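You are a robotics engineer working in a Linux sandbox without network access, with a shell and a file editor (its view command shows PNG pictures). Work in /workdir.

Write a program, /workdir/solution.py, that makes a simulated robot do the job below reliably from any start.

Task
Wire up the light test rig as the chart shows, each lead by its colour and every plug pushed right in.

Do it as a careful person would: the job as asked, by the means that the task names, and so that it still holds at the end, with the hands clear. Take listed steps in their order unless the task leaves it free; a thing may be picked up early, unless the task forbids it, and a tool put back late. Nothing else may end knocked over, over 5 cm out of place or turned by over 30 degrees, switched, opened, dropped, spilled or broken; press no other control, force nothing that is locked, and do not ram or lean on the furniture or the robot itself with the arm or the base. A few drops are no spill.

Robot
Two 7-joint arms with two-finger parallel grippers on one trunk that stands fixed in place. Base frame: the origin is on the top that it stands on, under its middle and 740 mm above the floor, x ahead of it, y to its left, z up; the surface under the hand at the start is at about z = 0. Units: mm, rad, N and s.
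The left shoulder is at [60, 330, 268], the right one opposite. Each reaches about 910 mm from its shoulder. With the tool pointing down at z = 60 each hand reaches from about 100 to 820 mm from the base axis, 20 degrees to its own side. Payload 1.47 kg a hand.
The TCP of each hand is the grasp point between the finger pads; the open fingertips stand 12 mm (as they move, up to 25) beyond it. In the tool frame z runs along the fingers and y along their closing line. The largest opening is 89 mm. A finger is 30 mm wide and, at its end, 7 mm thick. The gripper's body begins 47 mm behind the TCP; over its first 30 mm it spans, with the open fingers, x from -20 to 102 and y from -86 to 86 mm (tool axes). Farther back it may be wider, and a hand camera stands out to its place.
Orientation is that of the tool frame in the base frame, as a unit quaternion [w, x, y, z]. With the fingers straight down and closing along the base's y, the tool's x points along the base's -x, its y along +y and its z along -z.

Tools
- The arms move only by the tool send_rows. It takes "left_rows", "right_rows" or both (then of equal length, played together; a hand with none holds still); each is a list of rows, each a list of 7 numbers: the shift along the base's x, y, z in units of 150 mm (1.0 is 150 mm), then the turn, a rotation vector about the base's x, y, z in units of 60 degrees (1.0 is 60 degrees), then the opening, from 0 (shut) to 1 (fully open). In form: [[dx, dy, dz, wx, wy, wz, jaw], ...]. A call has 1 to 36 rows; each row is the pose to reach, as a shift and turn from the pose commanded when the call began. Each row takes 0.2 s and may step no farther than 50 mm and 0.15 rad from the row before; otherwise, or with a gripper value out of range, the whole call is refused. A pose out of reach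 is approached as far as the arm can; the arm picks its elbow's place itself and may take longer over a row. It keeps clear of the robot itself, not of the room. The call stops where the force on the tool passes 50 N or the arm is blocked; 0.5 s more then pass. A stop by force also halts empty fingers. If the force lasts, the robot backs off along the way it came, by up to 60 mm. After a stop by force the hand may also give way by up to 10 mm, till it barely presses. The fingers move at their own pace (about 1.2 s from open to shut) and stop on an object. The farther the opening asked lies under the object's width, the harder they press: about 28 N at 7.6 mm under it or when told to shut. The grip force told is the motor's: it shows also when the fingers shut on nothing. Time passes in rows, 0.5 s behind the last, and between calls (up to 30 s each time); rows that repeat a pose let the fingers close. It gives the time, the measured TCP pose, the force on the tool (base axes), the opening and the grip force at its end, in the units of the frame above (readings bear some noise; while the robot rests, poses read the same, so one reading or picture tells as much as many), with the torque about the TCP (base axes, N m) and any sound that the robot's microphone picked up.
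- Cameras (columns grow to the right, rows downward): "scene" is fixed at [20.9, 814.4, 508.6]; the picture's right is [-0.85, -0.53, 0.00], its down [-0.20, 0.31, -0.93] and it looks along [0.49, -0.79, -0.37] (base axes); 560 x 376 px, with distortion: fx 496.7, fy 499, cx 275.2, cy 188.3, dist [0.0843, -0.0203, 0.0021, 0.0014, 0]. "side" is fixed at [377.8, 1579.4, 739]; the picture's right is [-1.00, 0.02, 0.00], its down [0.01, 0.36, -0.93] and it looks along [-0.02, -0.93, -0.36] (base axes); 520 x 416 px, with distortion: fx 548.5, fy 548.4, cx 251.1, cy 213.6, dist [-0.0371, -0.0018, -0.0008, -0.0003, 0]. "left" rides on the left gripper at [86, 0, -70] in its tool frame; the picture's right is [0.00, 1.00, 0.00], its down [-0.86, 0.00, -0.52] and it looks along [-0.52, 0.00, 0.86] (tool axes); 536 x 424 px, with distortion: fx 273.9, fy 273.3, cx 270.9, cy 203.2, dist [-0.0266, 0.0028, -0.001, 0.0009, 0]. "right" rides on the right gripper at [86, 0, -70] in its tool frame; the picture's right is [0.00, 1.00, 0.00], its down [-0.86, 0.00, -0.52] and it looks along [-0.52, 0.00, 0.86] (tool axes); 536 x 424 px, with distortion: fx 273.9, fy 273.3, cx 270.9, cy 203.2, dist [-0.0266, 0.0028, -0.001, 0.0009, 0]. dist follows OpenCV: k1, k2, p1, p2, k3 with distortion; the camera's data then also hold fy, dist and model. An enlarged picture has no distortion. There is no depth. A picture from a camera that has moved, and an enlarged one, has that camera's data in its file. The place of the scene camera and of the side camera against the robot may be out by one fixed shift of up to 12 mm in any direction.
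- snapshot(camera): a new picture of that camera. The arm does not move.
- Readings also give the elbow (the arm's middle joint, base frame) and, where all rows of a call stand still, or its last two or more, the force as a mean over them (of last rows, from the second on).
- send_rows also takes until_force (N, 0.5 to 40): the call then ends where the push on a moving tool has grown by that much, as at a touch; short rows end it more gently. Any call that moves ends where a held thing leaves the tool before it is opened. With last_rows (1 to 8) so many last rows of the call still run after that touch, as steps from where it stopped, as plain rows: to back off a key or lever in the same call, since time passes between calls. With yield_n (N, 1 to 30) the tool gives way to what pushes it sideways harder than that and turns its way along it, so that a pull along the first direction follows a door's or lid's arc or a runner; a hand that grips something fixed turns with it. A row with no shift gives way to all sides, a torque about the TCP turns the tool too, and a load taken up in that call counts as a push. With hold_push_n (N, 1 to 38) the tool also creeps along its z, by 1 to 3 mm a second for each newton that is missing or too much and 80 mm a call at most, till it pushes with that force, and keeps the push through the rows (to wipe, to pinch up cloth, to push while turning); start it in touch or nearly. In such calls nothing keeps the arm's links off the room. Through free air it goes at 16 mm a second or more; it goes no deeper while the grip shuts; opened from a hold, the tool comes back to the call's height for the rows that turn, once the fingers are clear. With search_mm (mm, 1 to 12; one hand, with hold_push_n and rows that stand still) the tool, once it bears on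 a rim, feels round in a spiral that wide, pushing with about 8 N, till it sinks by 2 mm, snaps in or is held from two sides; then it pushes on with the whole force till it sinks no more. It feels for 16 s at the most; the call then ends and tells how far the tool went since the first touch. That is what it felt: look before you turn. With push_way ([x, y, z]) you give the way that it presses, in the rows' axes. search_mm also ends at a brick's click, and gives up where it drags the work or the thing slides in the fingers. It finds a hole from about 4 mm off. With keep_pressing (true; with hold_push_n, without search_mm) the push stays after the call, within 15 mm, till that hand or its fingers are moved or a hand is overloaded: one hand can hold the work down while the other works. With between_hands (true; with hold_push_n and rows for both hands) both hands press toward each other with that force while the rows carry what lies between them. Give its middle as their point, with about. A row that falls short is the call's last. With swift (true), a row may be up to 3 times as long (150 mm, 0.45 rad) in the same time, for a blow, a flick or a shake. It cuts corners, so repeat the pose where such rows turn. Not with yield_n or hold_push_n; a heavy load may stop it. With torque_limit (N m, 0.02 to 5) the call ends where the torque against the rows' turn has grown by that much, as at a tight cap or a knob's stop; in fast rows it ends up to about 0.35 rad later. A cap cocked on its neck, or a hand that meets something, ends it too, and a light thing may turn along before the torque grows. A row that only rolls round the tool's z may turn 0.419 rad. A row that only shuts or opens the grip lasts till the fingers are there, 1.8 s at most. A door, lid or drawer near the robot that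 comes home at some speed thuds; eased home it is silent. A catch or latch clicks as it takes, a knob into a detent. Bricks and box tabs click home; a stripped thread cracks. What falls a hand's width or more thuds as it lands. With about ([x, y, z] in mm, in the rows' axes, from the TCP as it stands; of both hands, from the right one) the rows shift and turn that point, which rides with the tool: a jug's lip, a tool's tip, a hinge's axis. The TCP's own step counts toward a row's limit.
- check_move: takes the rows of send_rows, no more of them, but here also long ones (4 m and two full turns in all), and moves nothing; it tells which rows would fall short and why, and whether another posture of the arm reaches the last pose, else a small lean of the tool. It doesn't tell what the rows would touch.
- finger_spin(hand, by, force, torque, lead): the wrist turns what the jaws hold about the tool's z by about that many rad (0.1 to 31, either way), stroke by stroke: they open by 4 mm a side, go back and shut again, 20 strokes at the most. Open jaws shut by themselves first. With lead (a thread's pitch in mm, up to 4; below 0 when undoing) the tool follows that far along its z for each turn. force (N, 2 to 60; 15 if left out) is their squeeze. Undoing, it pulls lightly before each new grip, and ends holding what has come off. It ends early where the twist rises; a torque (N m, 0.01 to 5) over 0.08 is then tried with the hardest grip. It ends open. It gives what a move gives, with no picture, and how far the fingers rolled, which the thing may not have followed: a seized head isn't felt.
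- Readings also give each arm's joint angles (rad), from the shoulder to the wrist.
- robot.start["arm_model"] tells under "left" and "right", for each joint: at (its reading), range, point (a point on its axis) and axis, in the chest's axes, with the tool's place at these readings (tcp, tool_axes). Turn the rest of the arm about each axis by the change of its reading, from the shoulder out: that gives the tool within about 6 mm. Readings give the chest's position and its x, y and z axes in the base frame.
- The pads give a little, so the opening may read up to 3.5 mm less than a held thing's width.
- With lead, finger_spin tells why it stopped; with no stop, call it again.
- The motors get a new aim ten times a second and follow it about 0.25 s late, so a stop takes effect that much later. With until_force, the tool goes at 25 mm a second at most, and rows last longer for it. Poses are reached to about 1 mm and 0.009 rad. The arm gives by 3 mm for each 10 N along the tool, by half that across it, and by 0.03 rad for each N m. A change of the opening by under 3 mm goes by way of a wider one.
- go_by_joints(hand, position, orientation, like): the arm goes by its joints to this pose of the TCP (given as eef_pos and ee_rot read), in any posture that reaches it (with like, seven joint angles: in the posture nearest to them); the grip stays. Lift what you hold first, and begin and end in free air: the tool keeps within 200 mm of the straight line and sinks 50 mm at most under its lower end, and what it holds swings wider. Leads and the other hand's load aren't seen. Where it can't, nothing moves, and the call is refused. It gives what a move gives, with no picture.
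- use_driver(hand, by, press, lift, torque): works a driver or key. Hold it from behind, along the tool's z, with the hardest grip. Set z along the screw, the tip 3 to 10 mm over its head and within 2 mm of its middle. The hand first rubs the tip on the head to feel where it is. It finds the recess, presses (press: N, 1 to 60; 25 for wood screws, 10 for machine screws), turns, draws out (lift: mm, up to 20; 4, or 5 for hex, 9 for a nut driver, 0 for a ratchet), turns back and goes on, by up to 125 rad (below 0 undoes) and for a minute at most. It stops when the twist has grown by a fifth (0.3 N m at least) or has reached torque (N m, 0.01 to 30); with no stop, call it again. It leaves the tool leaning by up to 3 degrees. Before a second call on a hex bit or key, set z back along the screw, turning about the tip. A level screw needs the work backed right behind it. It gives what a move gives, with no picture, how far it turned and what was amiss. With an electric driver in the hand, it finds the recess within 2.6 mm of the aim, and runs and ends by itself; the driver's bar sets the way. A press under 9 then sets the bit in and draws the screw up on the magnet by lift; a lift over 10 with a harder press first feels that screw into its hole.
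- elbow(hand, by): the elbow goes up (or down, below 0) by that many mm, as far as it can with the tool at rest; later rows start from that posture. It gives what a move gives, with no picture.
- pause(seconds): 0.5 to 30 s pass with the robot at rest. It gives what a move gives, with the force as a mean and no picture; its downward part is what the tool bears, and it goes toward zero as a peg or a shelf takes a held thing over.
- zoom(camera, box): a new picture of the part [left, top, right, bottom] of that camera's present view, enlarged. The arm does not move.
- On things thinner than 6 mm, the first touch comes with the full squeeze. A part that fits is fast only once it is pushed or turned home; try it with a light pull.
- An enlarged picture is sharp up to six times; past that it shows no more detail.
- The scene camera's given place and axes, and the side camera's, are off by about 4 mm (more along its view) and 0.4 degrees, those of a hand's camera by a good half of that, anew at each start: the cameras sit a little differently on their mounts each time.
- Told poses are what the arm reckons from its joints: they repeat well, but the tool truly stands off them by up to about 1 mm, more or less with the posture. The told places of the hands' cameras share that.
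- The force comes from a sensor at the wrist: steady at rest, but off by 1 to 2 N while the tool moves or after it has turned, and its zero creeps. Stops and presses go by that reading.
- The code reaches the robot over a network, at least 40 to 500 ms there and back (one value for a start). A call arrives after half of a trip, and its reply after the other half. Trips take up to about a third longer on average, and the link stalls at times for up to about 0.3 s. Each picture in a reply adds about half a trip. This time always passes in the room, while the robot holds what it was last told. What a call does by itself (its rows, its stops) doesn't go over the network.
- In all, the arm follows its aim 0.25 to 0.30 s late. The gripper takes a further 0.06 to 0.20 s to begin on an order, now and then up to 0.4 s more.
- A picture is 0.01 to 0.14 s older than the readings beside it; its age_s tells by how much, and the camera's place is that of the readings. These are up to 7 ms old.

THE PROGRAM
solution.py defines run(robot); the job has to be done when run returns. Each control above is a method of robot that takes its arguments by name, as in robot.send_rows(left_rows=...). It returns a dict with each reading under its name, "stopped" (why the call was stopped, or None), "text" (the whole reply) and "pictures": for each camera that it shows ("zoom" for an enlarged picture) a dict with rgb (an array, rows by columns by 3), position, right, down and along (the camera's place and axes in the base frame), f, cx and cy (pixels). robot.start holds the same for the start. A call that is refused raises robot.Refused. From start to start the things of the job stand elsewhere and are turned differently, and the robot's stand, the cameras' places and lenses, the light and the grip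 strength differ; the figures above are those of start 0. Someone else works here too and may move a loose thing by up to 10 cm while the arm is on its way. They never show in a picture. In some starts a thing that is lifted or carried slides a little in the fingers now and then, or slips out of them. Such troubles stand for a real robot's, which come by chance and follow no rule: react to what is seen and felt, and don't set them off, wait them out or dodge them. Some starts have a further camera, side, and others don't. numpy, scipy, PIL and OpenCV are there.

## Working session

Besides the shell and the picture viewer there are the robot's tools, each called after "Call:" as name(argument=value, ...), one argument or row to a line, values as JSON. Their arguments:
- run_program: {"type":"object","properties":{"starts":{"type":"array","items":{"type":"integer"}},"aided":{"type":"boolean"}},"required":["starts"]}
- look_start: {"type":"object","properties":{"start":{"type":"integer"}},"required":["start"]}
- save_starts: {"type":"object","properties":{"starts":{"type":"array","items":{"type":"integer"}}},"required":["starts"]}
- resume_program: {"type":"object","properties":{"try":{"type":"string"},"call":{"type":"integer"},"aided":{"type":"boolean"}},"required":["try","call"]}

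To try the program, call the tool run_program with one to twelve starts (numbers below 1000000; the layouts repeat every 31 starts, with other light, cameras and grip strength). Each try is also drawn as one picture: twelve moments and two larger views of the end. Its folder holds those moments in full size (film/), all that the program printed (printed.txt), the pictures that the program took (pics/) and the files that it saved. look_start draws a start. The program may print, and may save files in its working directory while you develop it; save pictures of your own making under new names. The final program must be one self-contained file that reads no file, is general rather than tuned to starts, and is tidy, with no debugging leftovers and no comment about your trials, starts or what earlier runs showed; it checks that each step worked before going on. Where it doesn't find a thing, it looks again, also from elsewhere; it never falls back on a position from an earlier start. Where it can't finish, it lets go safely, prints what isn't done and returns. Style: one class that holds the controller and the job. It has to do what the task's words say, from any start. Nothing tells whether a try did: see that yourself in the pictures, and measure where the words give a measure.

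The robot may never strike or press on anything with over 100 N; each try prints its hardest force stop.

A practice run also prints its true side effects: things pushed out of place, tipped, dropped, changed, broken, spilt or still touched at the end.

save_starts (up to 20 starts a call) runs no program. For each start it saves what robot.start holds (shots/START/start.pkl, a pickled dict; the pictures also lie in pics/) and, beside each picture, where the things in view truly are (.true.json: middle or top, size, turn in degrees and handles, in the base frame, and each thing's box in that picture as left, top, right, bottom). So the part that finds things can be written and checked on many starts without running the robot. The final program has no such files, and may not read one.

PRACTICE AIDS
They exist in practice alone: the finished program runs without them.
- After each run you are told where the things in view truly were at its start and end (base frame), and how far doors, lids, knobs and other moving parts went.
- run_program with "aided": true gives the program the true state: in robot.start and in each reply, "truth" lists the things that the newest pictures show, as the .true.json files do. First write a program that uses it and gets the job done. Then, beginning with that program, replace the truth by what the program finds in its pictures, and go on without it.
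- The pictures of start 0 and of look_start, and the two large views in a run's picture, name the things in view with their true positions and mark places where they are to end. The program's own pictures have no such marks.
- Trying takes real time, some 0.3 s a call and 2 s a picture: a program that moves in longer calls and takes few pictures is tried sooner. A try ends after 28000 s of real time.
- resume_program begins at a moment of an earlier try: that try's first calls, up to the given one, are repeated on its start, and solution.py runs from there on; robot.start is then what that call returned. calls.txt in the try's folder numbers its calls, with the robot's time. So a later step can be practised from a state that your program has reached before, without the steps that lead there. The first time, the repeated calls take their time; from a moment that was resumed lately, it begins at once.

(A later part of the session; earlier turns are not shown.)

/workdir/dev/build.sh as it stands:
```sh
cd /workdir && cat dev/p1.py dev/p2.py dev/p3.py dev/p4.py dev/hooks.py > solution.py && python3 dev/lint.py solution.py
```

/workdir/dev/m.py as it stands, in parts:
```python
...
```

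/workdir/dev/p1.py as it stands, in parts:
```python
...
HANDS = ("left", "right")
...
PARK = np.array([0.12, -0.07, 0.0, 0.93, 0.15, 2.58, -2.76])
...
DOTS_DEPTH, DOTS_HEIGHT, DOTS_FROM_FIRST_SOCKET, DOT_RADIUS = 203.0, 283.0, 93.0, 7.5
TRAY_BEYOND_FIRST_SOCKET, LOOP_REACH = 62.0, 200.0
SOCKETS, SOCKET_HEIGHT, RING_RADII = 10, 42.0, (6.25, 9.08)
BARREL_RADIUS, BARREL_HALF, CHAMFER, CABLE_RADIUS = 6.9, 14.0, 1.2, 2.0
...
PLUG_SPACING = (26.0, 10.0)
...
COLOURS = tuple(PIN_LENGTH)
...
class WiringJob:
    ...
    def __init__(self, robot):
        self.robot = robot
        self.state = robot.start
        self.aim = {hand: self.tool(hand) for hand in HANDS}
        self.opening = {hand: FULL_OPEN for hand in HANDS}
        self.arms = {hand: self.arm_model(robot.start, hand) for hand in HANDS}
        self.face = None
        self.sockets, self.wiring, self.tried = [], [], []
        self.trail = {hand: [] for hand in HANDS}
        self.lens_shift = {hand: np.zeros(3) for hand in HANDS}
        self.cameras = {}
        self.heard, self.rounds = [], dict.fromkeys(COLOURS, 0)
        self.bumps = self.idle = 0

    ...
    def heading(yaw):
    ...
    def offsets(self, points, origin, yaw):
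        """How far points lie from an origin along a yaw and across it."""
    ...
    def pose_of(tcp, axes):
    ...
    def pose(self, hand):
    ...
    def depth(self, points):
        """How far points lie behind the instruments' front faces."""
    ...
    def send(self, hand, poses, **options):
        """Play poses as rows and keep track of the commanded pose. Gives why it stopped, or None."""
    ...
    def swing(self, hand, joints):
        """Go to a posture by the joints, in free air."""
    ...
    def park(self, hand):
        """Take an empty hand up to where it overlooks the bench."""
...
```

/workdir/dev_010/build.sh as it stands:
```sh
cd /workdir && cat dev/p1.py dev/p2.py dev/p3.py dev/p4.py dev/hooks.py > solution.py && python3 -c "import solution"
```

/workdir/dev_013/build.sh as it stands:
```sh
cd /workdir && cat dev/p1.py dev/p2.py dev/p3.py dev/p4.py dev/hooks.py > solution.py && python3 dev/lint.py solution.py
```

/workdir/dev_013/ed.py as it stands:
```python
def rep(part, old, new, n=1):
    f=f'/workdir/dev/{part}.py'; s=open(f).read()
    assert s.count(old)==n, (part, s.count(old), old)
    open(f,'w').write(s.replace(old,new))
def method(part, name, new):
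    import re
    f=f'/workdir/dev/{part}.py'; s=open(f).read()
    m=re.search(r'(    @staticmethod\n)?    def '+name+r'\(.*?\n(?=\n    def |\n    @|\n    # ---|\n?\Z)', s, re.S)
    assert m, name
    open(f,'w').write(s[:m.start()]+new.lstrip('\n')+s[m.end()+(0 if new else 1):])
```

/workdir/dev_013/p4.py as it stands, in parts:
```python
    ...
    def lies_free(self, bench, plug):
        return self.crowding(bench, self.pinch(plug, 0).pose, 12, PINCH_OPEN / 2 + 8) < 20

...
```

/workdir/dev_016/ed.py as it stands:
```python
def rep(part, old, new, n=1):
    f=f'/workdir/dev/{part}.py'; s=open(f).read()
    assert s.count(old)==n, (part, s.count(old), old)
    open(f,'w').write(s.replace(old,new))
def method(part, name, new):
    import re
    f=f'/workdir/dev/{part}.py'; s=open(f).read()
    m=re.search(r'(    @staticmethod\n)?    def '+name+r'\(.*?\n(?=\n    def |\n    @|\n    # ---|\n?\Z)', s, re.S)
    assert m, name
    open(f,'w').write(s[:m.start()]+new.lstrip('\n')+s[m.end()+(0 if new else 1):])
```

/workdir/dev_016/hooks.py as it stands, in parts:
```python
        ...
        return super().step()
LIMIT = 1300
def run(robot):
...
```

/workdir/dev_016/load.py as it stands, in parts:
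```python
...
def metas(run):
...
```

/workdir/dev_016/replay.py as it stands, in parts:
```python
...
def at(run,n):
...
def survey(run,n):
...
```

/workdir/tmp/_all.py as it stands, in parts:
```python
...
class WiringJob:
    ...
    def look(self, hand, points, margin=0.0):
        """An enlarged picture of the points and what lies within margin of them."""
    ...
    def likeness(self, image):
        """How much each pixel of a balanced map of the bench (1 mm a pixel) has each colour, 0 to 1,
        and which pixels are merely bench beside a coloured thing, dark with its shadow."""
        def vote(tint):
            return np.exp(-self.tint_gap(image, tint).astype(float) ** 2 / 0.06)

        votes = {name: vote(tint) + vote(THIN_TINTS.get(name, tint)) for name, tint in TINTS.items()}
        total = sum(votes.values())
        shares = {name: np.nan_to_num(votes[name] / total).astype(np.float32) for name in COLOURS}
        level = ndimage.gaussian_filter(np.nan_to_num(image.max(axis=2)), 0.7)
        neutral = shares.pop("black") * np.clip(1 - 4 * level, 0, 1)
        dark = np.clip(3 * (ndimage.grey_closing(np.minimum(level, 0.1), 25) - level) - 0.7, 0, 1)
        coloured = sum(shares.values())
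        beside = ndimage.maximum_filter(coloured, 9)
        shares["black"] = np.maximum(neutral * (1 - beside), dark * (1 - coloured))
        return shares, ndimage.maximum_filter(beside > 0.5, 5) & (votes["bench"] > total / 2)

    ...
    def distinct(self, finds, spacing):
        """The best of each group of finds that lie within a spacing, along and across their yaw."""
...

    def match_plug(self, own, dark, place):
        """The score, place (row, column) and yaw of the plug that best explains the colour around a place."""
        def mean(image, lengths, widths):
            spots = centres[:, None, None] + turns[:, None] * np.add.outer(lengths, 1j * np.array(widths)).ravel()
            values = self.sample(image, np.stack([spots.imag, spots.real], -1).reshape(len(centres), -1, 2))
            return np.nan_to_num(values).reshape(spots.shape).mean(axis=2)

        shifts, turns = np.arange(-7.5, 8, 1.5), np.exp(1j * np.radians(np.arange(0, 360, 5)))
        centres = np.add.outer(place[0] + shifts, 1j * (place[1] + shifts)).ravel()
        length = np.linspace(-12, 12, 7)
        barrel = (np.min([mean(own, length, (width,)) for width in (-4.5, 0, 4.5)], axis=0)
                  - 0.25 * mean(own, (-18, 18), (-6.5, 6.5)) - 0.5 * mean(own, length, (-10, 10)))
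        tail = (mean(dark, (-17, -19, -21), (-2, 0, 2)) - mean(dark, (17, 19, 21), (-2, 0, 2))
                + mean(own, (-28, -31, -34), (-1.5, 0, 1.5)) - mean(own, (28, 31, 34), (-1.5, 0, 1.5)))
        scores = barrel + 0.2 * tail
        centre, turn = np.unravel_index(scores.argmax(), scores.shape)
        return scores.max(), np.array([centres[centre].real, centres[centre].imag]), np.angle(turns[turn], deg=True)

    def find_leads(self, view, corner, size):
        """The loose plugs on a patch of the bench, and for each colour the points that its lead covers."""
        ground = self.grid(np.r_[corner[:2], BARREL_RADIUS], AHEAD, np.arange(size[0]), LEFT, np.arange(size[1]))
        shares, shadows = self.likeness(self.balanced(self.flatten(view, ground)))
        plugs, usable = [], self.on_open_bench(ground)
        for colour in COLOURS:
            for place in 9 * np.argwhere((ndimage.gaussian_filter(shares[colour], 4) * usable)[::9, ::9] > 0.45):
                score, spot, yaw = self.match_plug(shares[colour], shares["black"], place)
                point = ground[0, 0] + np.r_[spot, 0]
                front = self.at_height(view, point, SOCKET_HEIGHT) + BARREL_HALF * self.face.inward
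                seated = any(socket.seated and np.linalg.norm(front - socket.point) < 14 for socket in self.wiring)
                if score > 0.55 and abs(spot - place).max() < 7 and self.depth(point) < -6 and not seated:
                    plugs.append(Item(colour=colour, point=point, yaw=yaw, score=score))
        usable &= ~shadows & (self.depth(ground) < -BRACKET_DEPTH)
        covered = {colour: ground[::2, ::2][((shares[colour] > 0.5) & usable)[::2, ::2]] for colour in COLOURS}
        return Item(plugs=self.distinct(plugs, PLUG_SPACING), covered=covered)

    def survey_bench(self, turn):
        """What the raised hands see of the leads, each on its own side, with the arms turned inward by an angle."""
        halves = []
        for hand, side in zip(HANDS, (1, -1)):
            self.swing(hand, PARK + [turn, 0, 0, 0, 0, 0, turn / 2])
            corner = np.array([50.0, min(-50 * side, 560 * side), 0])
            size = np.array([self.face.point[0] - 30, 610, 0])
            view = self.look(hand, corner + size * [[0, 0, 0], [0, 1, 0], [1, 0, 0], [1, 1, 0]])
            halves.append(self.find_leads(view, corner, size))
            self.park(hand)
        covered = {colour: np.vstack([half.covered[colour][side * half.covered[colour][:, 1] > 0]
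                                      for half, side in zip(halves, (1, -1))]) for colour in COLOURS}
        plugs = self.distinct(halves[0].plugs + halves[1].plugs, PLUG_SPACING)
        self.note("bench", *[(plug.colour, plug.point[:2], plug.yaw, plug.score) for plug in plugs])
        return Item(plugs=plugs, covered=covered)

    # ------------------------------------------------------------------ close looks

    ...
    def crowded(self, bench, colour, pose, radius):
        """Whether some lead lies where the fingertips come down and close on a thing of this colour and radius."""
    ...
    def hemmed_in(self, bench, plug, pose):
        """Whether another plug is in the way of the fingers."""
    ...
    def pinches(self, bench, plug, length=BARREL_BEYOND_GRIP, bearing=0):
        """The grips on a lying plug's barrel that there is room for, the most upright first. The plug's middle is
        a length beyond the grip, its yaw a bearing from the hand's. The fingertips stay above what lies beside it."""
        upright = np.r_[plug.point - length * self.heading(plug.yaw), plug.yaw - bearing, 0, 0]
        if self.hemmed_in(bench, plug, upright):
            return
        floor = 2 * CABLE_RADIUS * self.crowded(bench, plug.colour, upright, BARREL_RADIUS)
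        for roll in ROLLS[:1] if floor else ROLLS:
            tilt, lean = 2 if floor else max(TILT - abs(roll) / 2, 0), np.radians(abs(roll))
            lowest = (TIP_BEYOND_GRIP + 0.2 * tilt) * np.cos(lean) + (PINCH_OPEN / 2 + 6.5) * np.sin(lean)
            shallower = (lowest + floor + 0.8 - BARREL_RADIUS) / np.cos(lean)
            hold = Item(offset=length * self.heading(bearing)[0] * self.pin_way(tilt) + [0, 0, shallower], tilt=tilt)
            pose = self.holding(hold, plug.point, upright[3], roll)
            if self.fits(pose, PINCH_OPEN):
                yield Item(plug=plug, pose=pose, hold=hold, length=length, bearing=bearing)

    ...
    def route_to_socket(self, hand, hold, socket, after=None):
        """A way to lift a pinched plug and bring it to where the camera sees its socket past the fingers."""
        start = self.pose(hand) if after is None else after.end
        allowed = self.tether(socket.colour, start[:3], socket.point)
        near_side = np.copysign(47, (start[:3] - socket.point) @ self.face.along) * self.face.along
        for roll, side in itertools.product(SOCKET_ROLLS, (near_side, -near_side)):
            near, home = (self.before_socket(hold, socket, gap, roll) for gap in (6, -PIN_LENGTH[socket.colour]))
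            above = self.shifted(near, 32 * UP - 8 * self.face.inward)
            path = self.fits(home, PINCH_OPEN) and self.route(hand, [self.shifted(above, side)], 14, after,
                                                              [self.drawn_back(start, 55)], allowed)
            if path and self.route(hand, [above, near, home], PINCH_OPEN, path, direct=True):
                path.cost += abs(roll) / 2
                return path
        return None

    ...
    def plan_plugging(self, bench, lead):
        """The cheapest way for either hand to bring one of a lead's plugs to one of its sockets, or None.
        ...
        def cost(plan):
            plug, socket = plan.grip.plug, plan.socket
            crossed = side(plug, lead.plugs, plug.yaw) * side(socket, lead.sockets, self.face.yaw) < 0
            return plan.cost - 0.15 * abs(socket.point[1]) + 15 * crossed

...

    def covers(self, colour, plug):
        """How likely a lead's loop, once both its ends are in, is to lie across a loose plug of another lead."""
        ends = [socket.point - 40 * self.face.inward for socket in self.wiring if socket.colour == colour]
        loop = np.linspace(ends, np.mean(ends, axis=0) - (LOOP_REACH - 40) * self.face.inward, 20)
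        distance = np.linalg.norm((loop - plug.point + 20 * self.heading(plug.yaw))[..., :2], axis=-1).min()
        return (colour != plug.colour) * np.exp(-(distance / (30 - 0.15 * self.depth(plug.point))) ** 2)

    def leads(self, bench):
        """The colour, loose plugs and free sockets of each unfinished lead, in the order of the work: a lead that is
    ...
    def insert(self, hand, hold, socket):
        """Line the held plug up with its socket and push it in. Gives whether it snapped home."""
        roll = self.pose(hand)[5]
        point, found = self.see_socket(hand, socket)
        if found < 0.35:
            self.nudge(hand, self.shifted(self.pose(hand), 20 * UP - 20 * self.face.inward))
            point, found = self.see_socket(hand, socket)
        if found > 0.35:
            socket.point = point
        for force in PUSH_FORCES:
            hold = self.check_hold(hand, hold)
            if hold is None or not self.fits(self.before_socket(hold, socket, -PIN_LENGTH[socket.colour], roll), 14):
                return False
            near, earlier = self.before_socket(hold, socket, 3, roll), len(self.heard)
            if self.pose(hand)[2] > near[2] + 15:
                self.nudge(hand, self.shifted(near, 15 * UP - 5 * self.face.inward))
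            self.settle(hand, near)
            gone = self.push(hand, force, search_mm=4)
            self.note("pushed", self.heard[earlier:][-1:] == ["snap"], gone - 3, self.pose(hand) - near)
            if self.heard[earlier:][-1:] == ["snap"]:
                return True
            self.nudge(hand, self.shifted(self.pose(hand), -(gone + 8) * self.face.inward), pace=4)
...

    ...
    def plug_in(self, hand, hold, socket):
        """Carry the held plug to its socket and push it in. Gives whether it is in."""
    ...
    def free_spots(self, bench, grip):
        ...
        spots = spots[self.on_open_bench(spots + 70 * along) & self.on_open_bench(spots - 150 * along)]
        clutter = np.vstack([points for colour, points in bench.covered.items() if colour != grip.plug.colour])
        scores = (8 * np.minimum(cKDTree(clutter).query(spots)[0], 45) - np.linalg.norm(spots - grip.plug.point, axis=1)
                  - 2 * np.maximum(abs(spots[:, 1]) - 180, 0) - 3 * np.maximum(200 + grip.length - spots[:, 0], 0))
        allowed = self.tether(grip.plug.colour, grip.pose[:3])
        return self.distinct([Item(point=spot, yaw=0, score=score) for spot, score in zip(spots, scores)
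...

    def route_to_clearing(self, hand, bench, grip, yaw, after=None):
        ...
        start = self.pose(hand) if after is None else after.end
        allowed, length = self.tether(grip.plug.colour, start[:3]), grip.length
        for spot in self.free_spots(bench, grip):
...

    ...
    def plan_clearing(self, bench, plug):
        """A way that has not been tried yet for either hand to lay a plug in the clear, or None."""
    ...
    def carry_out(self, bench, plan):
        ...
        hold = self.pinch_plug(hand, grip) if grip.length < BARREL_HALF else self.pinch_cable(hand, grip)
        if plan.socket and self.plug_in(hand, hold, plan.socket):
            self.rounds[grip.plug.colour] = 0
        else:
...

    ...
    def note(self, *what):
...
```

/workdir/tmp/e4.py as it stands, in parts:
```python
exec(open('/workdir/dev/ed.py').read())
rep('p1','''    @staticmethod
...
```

View /workdir/tmp/a.png

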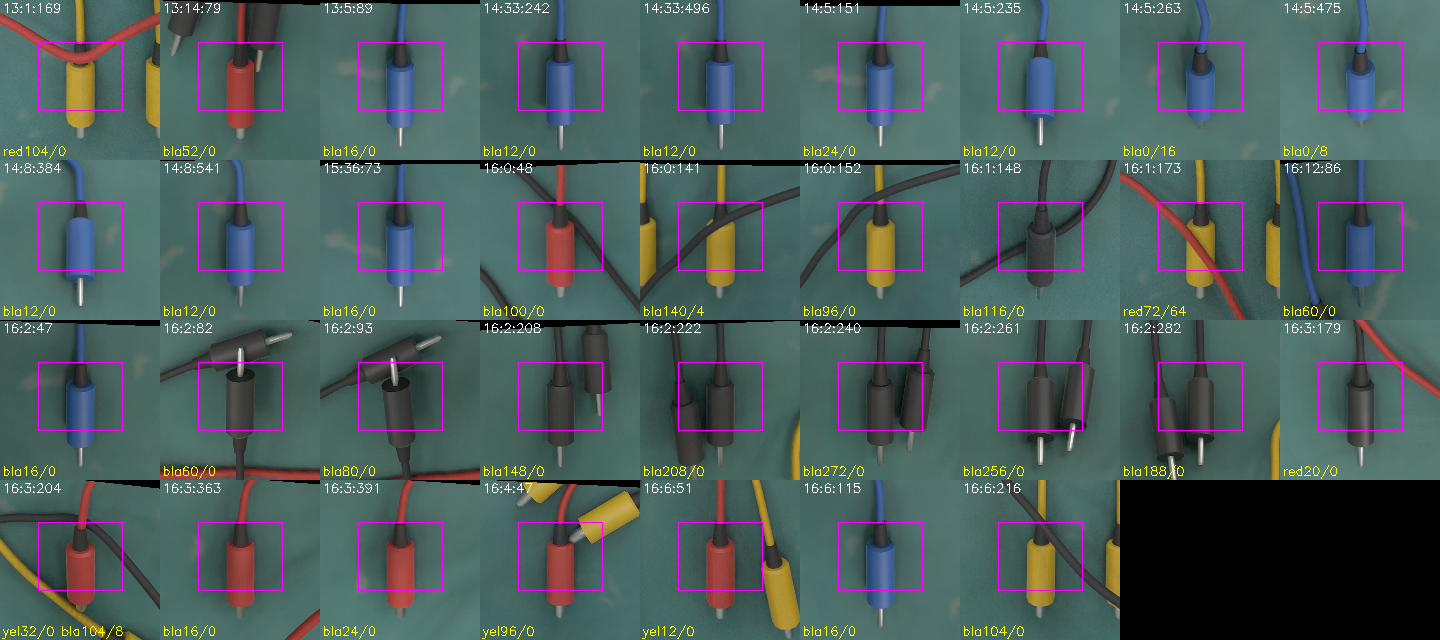

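```bash
cd /workdir && cat > tmp/e.py <<'EOF'
exec(open('/workdir/dev/ed.py').read())
method('p4','crowded','''
    def crowding(self, bench, colour, pose, radius):
        """The leads that lie where the fingertips come down about a thing of this colour and radius, each with its
        gap to it. Near the rig a lead may hang in the air, and then it shows farther ahead than it is."""
        ahead, found = 17 + np.clip((130 + self.depth(pose[:3])) / 4, 0, 20), {}
        for name, points in bench.covered.items():
            along, across = self.offsets(points, pose[:3], pose[3]).T
            gaps = abs(across[(along > -17) & (along < (ahead if self.anchors(name) else 17))]) - radius
            gaps = gaps[(gaps > (5 if name == colour else 2)) & (gaps < 14)]
            if len(gaps) > 7:
                found[name] = gaps.min()
        return found
''')
rep('p4','''        if self.hemmed_in(bench, plug, upright):
            return
        floor = 2 * CABLE_RADIUS * self.crowded(bench, plug.colour, upright, BARREL_RADIUS)
''','''        gaps = self.crowding(bench, plug.colour, upright, BARREL_RADIUS)
        if self.hemmed_in(bench, plug, upright) or any(gaps[name] < 7 for name in self.lifted & set(gaps)):
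            return
        floor = 2 * CABLE_RADIUS * bool(gaps)
''')
rep('p4','''a length beyond the grip, its yaw a bearing from the hand's. The fingertips stay above what lies beside it."""''',
'''a length beyond the grip, its yaw a bearing from the hand's. The fingertips stay above what lies beside it;
        a lead that has been lifted may lie across the barrel, and must not touch it."""''')
rep('p4','self.crowded(','self.crowding(',2)
method('p4','tether','''
    def anchors(self, colour):
        """Where a lead is plugged in."""
        return [socket.point for socket in self.wiring if socket.colour == colour and socket.seated]

    def tether(self, colour, length, *ends):
        """A test that a lead, held a length from its loose plug, does not tug at its other end from a pose.
        It is known to reach the given places."""
        reaches = [(anchor, max(SHORTEST_LEAD - length, 12 + np.linalg.norm(ends - anchor, axis=1).max()))
                   for anchor in self.anchors(colour)]
        return lambda pose: all(np.linalg.norm(pose[:3] - anchor) < reach for anchor, reach in reaches)
''')
rep('p4','allowed = self.tether(socket.colour, start[:3], socket.point)','allowed = self.tether(socket.colour, 0, start[:3], socket.point - 80 * self.face.inward)')
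rep('p4','allowed = self.tether(grip.plug.colour, grip.pose[:3])','allowed = self.tether(grip.plug.colour, 0, grip.plug.point)')
rep('p4','self.tether(grip.plug.colour, start[:3]), grip.length','self.tether(grip.plug.colour, grip.length, start[:3]), grip.length')
rep('p1','TRAY_BEYOND_FIRST_SOCKET, LOOP_REACH = 62.0, 200.0','TRAY_BEYOND_FIRST_SOCKET, LOOP_REACH, SHORTEST_LEAD = 62.0, 220.0, 280.0')
rep('p1','''        self.heard, self.rounds = [], dict.fromkeys(COLOURS, 0)''','''        self.heard, self.lifted, self.rounds = [], set(), dict.fromkeys(COLOURS, 0)''')
rep('p4','''        if plan.socket and self.plug_in(''','''        self.lifted.add(grip.plug.colour)
        if plan.socket and self.plug_in(''')
rep('p4','plan.cost - 0.15 * abs(socket.point[1])','plan.cost - 0.4 * abs(socket.point[1])')
method('p4','covers','''
    def covers(self, colour, plug):
        """How likely a lead's loop, once both its ends are in, is to lie across a loose plug of another lead."""
        ends = [(socket.point - plug.point) @ self.face.along for socket in self.wiring if socket.colour == colour]
        aside, before = max(min(ends), -max(ends)), -self.depth(plug.point)
        return np.clip((60 - aside) / 40, 0, 1) * np.clip((LOOP_REACH - before) / 120, 0, 1)
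''')
rep('p4','''        clutter = np.vstack([points for colour, points in bench.covered.items() if colour != grip.plug.colour])
''','''        clutter = [points for colour, points in bench.covered.items() if colour != grip.plug.colour]
        clutter = np.vstack(clutter + [plug.point + np.outer([-25, 0, 25], self.heading(plug.yaw))
                                       for plug in bench.plugs if plug is not grip.plug and plug.score > 0.7])
''')
# press
method('p4','push','''
    def push(self, hand, force):
        """Press toward the rig, feeling round for the hole. Gives how far the hand went."""
        start = self.pose_of(*self.aim[hand])
        self.send(hand, [start] * 8, hold_push_n=force, push_way=self.face.inward.tolist(), search_mm=4)
        return (self.pose(hand) - start)[:3] @ self.face.inward
''')
rep('p4','self.push(hand, force, search_mm=4)','self.push(hand, force)')
# pin cue
rep('p3','''    def match_plug(self, own, dark, place):''','''    def match_plug(self, shares, colour, place):''')
rep('p3','''        shifts, turns = np.arange(-7.5, 8, 1.5),''','''        own, dark = shares[colour], shares["black"] - 2 * shares["metal"]
        shifts, turns = np.arange(-7.5, 8, 1.5),''')
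rep('p3','self.match_plug(shares[colour], shares["black"], place)','self.match_plug(shares, colour, place)')
rep('p3','''        neutral = shares.pop("black") * np.clip(1 - 4 * level, 0, 1)
''','''        neutral = shares.pop("black")
''')
rep('p3','''np.maximum(neutral * (1 - beside), dark * (1 - coloured))
''','''np.maximum(neutral * np.clip(1 - 4 * level, 0, 1) * (1 - beside), dark * (1 - coloured))
        shares["metal"] = neutral * np.clip(4 * level - 0.6, 0, 1)
''')
EOF
python3 tmp/det.py 016 > tmp/det_old.txt 2>&1; python3 tmp/e.py && sh dev/build.sh; cat tmp/det.py; tail -5 tmp/det_old.txt
```

```text
exec(open('/workdir/dev/load.py').read())
import glob, time
from multiprocessing import Pool
def one(d):
    run=d.split('/')[-1]; M=metas(run); out=[]; n=0; t=0
    j=WiringJob.__new__(WiringJob); prev=None
    for k,m in M.items():
        if m['who']!='survey_bench' or not m['truth']: continue
        keep,loc=pickle.load(open(f'{d}/s{k:03d}.pkl','rb')); j.__dict__.update(keep)
        t0=time.time(); b=j.find_leads(view(j,m),loc['corner'],loc['size']); t=max(t,time.time()-t0)
        T=[(x['name'].split()[0],np.array(x['centre'])) for x in m['truth'] if x['name'].split()[1:]==['plug'] and not (x['centre'][2]>38 and j.depth(np.array(x['centre']))>-20)]
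        if m['cam']=='left': prev=(b,T); continue
        P=j.distinct(prev[0].plugs+b.plugs,12); T=T+[x for x in prev[1] if all(np.linalg.norm(x[1]-y[1])>6 for y in T)]
        for c,p in T:
            n+=1; s=[q.score for q in P if q.colour==c and np.linalg.norm(q.point[:2]-p[:2])<11]
            if not s or s[0]<0.9: out.append(f'{k}:{c}{p.astype(int)}'+(f'{s[0]:.2f}' if s else 'MISS'))
        for q in P:
            if q.score>0.8 and not any(c==q.colour and np.linalg.norm(q.point[:2]-p[:2])<11 for c,p in T): out.append(f'{k}:FALSE {q.colour}{q.point[:2].astype(int)}{q.score:.2f}')
    return f'{run} n={n} t={t:.1f} '+' '.join(out)
if __name__=='__main__':
    with Pool(4) as p:
        for r in p.map(one,sum((sorted(glob.glob(f'/workdir/runs/{r}_start*')) for r in sys.argv[1:]),[])): print(r[:600])
016_start2 n=105 t=2.0 79:black[ 269 -121    7]MISS 90:black[ 269 -121    7]MISS 97:black[ 269 -121    7]MISS 138:black[ 248 -123   14]0.90 155:FALSE black[168 -15]1.06 155:FALSE black[125 -17]0.99 175:FALSE black[123 -17]1.00 175:FALSE black[161 -14]0.94 175:FALSE black[197 -27]0.84 194:FALSE black[125 -17]1.00 194:FALSE black[162 -15]0.98 194:FALSE black[200 -32]0.84 205:FALSE black[138 -17]0.92 205:FALSE black[171 -17]0.92 219:black[275 -90   7]0.87 219:black[ 279 -108    7]0.88 219:FALSE black[114 -56]0.86 219:FALSE black[141 -62]0.85 228:black[275 -90   7]0.86 228:black[ 279 -109    7]0.8
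016_start3 n=85 t=2.0 61:black[300 106   7]0.88
016_start4 n=54 t=2.0 27:black[246 -49   7]MISS 27:FALSE black[242 -36]1.22 44:black[246 -49   7]MISS 44:FALSE black[242 -36]1.22 59:black[246 -49   7]MISS 59:FALSE black[242 -36]1.21 77:black[246 -49   7]MISS 77:FALSE black[242 -36]1.20 96:black[246 -49   7]MISS 96:FALSE black[242 -36]1.24
016_start6 n=84 t=1.5 268:FALSE yellow[309 -72]0.82 282:FALSE yellow[309 -72]0.82 296:FALSE yellow[309 -72]0.81 310:FALSE yellow[309 -72]0.82 326:FALSE yellow[309 -72]0.82 340:FALSE yellow[309 -72]0.81 354:FALSE yellow[309 -72]0.82 368:FALSE yellow[309 -72]0.80 382:FALSE yellow[309 -72]0.82 396:FALSE yellow[309 -72]0.81
016_start8 n=36 t=1.4 
```

```bash
cd /workdir && sed -i 's/P=j.distinct(prev\[0\].plugs+b.plugs,12)/P=j.distinct(prev[0].plugs+b.plugs,PLUG_SPACING)/' tmp/det.py && python3 tmp/det.py 016 | cut -c1-420; cat > tmp/t.py <<'EOF'
exec(open('/workdir/dev/replay.py').read())
for run,ns in (('016_start2',(82,93,208,222,240,261)),('016_start4',(99,)),('016_start1',(148,))):
    for n in ns:
        j,v,loc=at(run,n); p=j.find_leads(v,loc['plug'].point-60,(120,120))
        print(run,n,[(q.colour,q.point[:2].round(),round(q.yaw),round(float(q.score),2)) for q in p.plugs])
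EOF
python3 tmp/t.py; python3 dev/m.py 3 0.9 016:4:R27 016:2:R79,R219
```

```text
016_start0 n=38 t=2.4 
016_start1 n=72 t=4.4 29:FALSE yellow[440 257]0.83 65:FALSE yellow[440 257]0.81 96:FALSE yellow[438 257]0.84 105:FALSE yellow[438 257]0.84 114:FALSE yellow[438 257]0.84 131:FALSE yellow[438 257]0.84 145:FALSE yellow[438 257]0.82 170:FALSE yellow[438 257]0.81 190:red[422 -79  36]MISS 190:FALSE red[428 -69]1.24 204:FALSE red[425 -29]0.85 221:FALSE red[422 -35]0.85 221:FALSE red[434   2]0.83 221:FALSE black[437  32]0.82
016_start12 n=97 t=3.0 184:yellow[425 119   7]0.80 184:blue[ 419 -115    7]MISS 184:FALSE black[ 438 -116]0.90 184:FALSE black[423  83]0.88 184:FALSE black[423 -84]0.87 220:blue[ 419 -115    7]0.73 220:FALSE black[ 438 -114]0.92 220:FALSE black[422 -84]0.90 220:FALSE black[428  82]0.86 297:blue[ 419 -115    7]MISS 297:FALSE black[419 -84]0.90 297:FALSE black[ 438 -114]0.87 297:FALSE black[426 107]0.87 304:FALSE black
016_start2 n=105 t=2.3 79:black[ 269 -121    7]MISS 155:FALSE black[168 -15]1.06 155:FALSE black[125 -17]0.99 175:FALSE black[123 -17]1.00 175:FALSE black[161 -14]0.94 175:FALSE black[197 -27]0.84 194:FALSE black[125 -17]1.00 194:FALSE black[162 -15]0.98 194:FALSE black[200 -32]0.84 205:FALSE black[138 -17]0.92 205:FALSE black[171 -17]0.92 219:FALSE black[114 -56]0.86 219:FALSE black[141 -62]0.85 228:FALSE black[141 
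016_start3 n=85 t=2.2 61:black[300 106   7]0.88
016_start4 n=54 t=1.8 96:black[246 -49   7]MISS 96:FALSE black[242 -36]1.24
016_start6 n=84 t=1.9 268:FALSE yellow[309 -72]0.82 282:FALSE yellow[309 -72]0.82 296:FALSE yellow[309 -72]0.81 310:FALSE yellow[309 -72]0.82 326:FALSE yellow[309 -72]0.82 340:FALSE yellow[309 -72]0.81 354:FALSE yellow[309 -72]0.82 368:FALSE yellow[309 -72]0.80 382:FALSE yellow[309 -72]0.82 396:FALSE yellow[309 -72]0.81
016_start8 n=36 t=1.4 
016_start2 82 [('black', array([ 275., -122.]), -65, 1.01), ('black', array([ 239., -122.]), -165, 0.94), ('black', array([262., -95.]), 90, 0.65), ('black', array([198., -76.]), -140, 0.55)]
016_start2 93 [('black', array([ 275., -122.]), -65, 1.02), ('black', array([ 242., -124.]), 170, 0.98), ('black', array([262., -95.]), 90, 0.65), ('black', array([206., -64.]), 65, 0.56)]
016_start2 208 [('black', array([ 272., -113.]), -55, 1.13), ('black', array([270., -80.]), 130, 0.98)]
016_start2 222 [('black', array([ 281., -108.]), -10, 0.88), ('black', array([275., -88.]), -15, 0.86)]
016_start2 240 [('black', array([ 280., -108.]), -10, 0.93), ('black', array([274., -89.]), -15, 0.93)]
016_start2 261 [('black', array([276., -88.]), -15, 1.04), ('black', array([ 281., -108.]), -10, 1.04)]
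016_start4 99 [('black', array([245., -48.]), -70, 1.2), ('black', array([281., -35.]), -70, 1.2)]
016_start1 148 [('black', array([323.,  12.]), -15, 1.06), ('black', array([288.,  52.]), 135, 0.62)]
```

View /workdir/tmp/a.png

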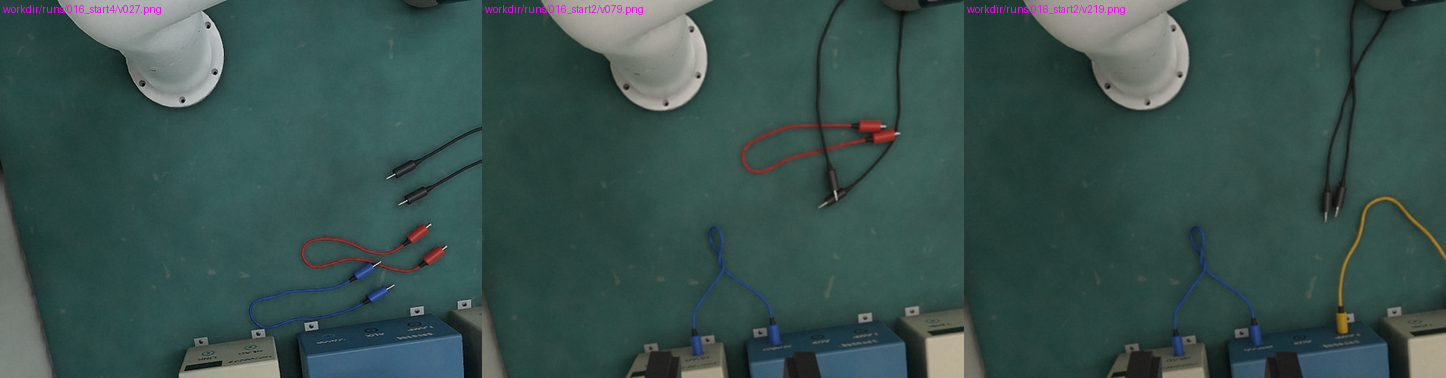

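```bash
cd /workdir && cat > tmp/e.py <<'EOF'
exec(open('/workdir/dev/ed.py').read())
method('p3','survey_bench','''
    def survey_bench(self, turn):
        """What the raised hands see of the leads, each on its own side, with the arms turned inward by an angle."""
        plugs, covered = [], dict.fromkeys(COLOURS, np.empty((0, 3)))
        for hand, side in zip(HANDS, (1, -1)):
            self.swing(hand, PARK + [turn, 0, 0, 0, 0, 0, turn / 2])
            corner = np.array([50.0, min(-50 * side, 560 * side), 0])
            size = np.array([self.face.point[0] - 30, 610, 0])
            view = self.look(hand, corner + size * [[0, 0, 0], [0, 1, 0], [1, 0, 0], [1, 1, 0]])
            half = self.find_leads(view, corner, size)
            plugs += [plug for plug in half.plugs if side * plug.point[1] > -20]
            covered = {colour: np.vstack([covered[colour], points[side * points[:, 1] > 0]])
                       for colour, points in half.covered.items()}
            self.park(hand)
        self.note("bench", *[(plug.colour, plug.point[:2], plug.yaw, plug.score) for plug in self.distinct(plugs, PLUG_SPACING)])
        return Item(plugs=self.distinct(plugs, PLUG_SPACING), covered=covered)
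''')
rep('hooks','LIMIT = 1300','LIMIT = 1400')
EOF
python3 tmp/e.py && sh dev/build.sh && cat > tmp/t.py <<'EOF'
exec(open('/workdir/dev/replay.py').read())
import time
for s in (0,1,2,3,4,6,8,12):
    run=f'016_start{s}'; n=[k for k,m in metas(run).items() if m['who'].startswith('survey')][1]
    j,b=survey(run,n); j.lifted=set(); t=time.time(); L=j.leads(b); p=j.plan_plugging(b,L[0])
    print(s,[(l.colour,[tuple(q.point[:2].astype(int).tolist()) for q in l.plugs]) for l in L],p and (p.hand,p.socket.number),round(time.time()-t,1), bool(j.plan_clearing(b,L[0].plugs[0])))
EOF
python3 tmp/t.py
```

```text
0 [('red', [(264, -176), (224, -177)]), ('yellow', [(353, -14), (314, -21)]), ('blue', [(363, -150), (402, -153)]), ('black', [(264, -35), (227, -50)])] ('left', 1) 3.4 True
1 [('blue', [(342, -101), (375, -123)]), ('black', [(339, 56), (302, 44)]), ('yellow', [(356, 128), (392, 110)]), ('red', [(209, -102), (245, -116)])] ('left', 9) 1.3 True
2 [('blue', [(371, -78), (407, -92)]), ('black', [(254, -116), (213, -114)]), ('yellow', [(326, 94), (365, 91)]), ('red', [(135, -30), (176, -24)])] ('left', 9) 1.9 True
3 [('blue', [(348, -159), (314, -180)]), ('yellow', [(375, -18), (414, -14)]), ('black', [(299, 106), (260, 97)]), ('red', [(207, -141), (245, -128)])] ('right', 9) 2.3 True
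4 [('red', [(333, -35), (368, -14)]), ('blue', [(375, -114), (411, -98)]), ('black', [(281, -35), (243, -47)]), ('yellow', [(311, 103), (347, 85)])] ('left', 1) 6.8 True
6 [('red', [(245, -276), (287, -276)]), ('blue', [(393, -209), (354, -215)]), ('yellow', [(345, -63), (384, -53)]), ('black', [(224, -104), (263, -107)])] ('left', 1) 5.6 True
8 [('blue', [(308, -155), (267, -155)]), ('black', [(221, -12), (188, 10)]), ('yellow', [(305, 130), (344, 121)]), ('red', [(125, -66), (84, -72)])] ('left', 9) 2.2 True
12 [('red', [(300, -5), (341, -3)]), ('blue', [(399, -125), (440, -119)]), ('yellow', [(389, 98), (420, 122)]), ('black', [(182, 113), (221, 103)])] ('left', 1) 4.2 True
```

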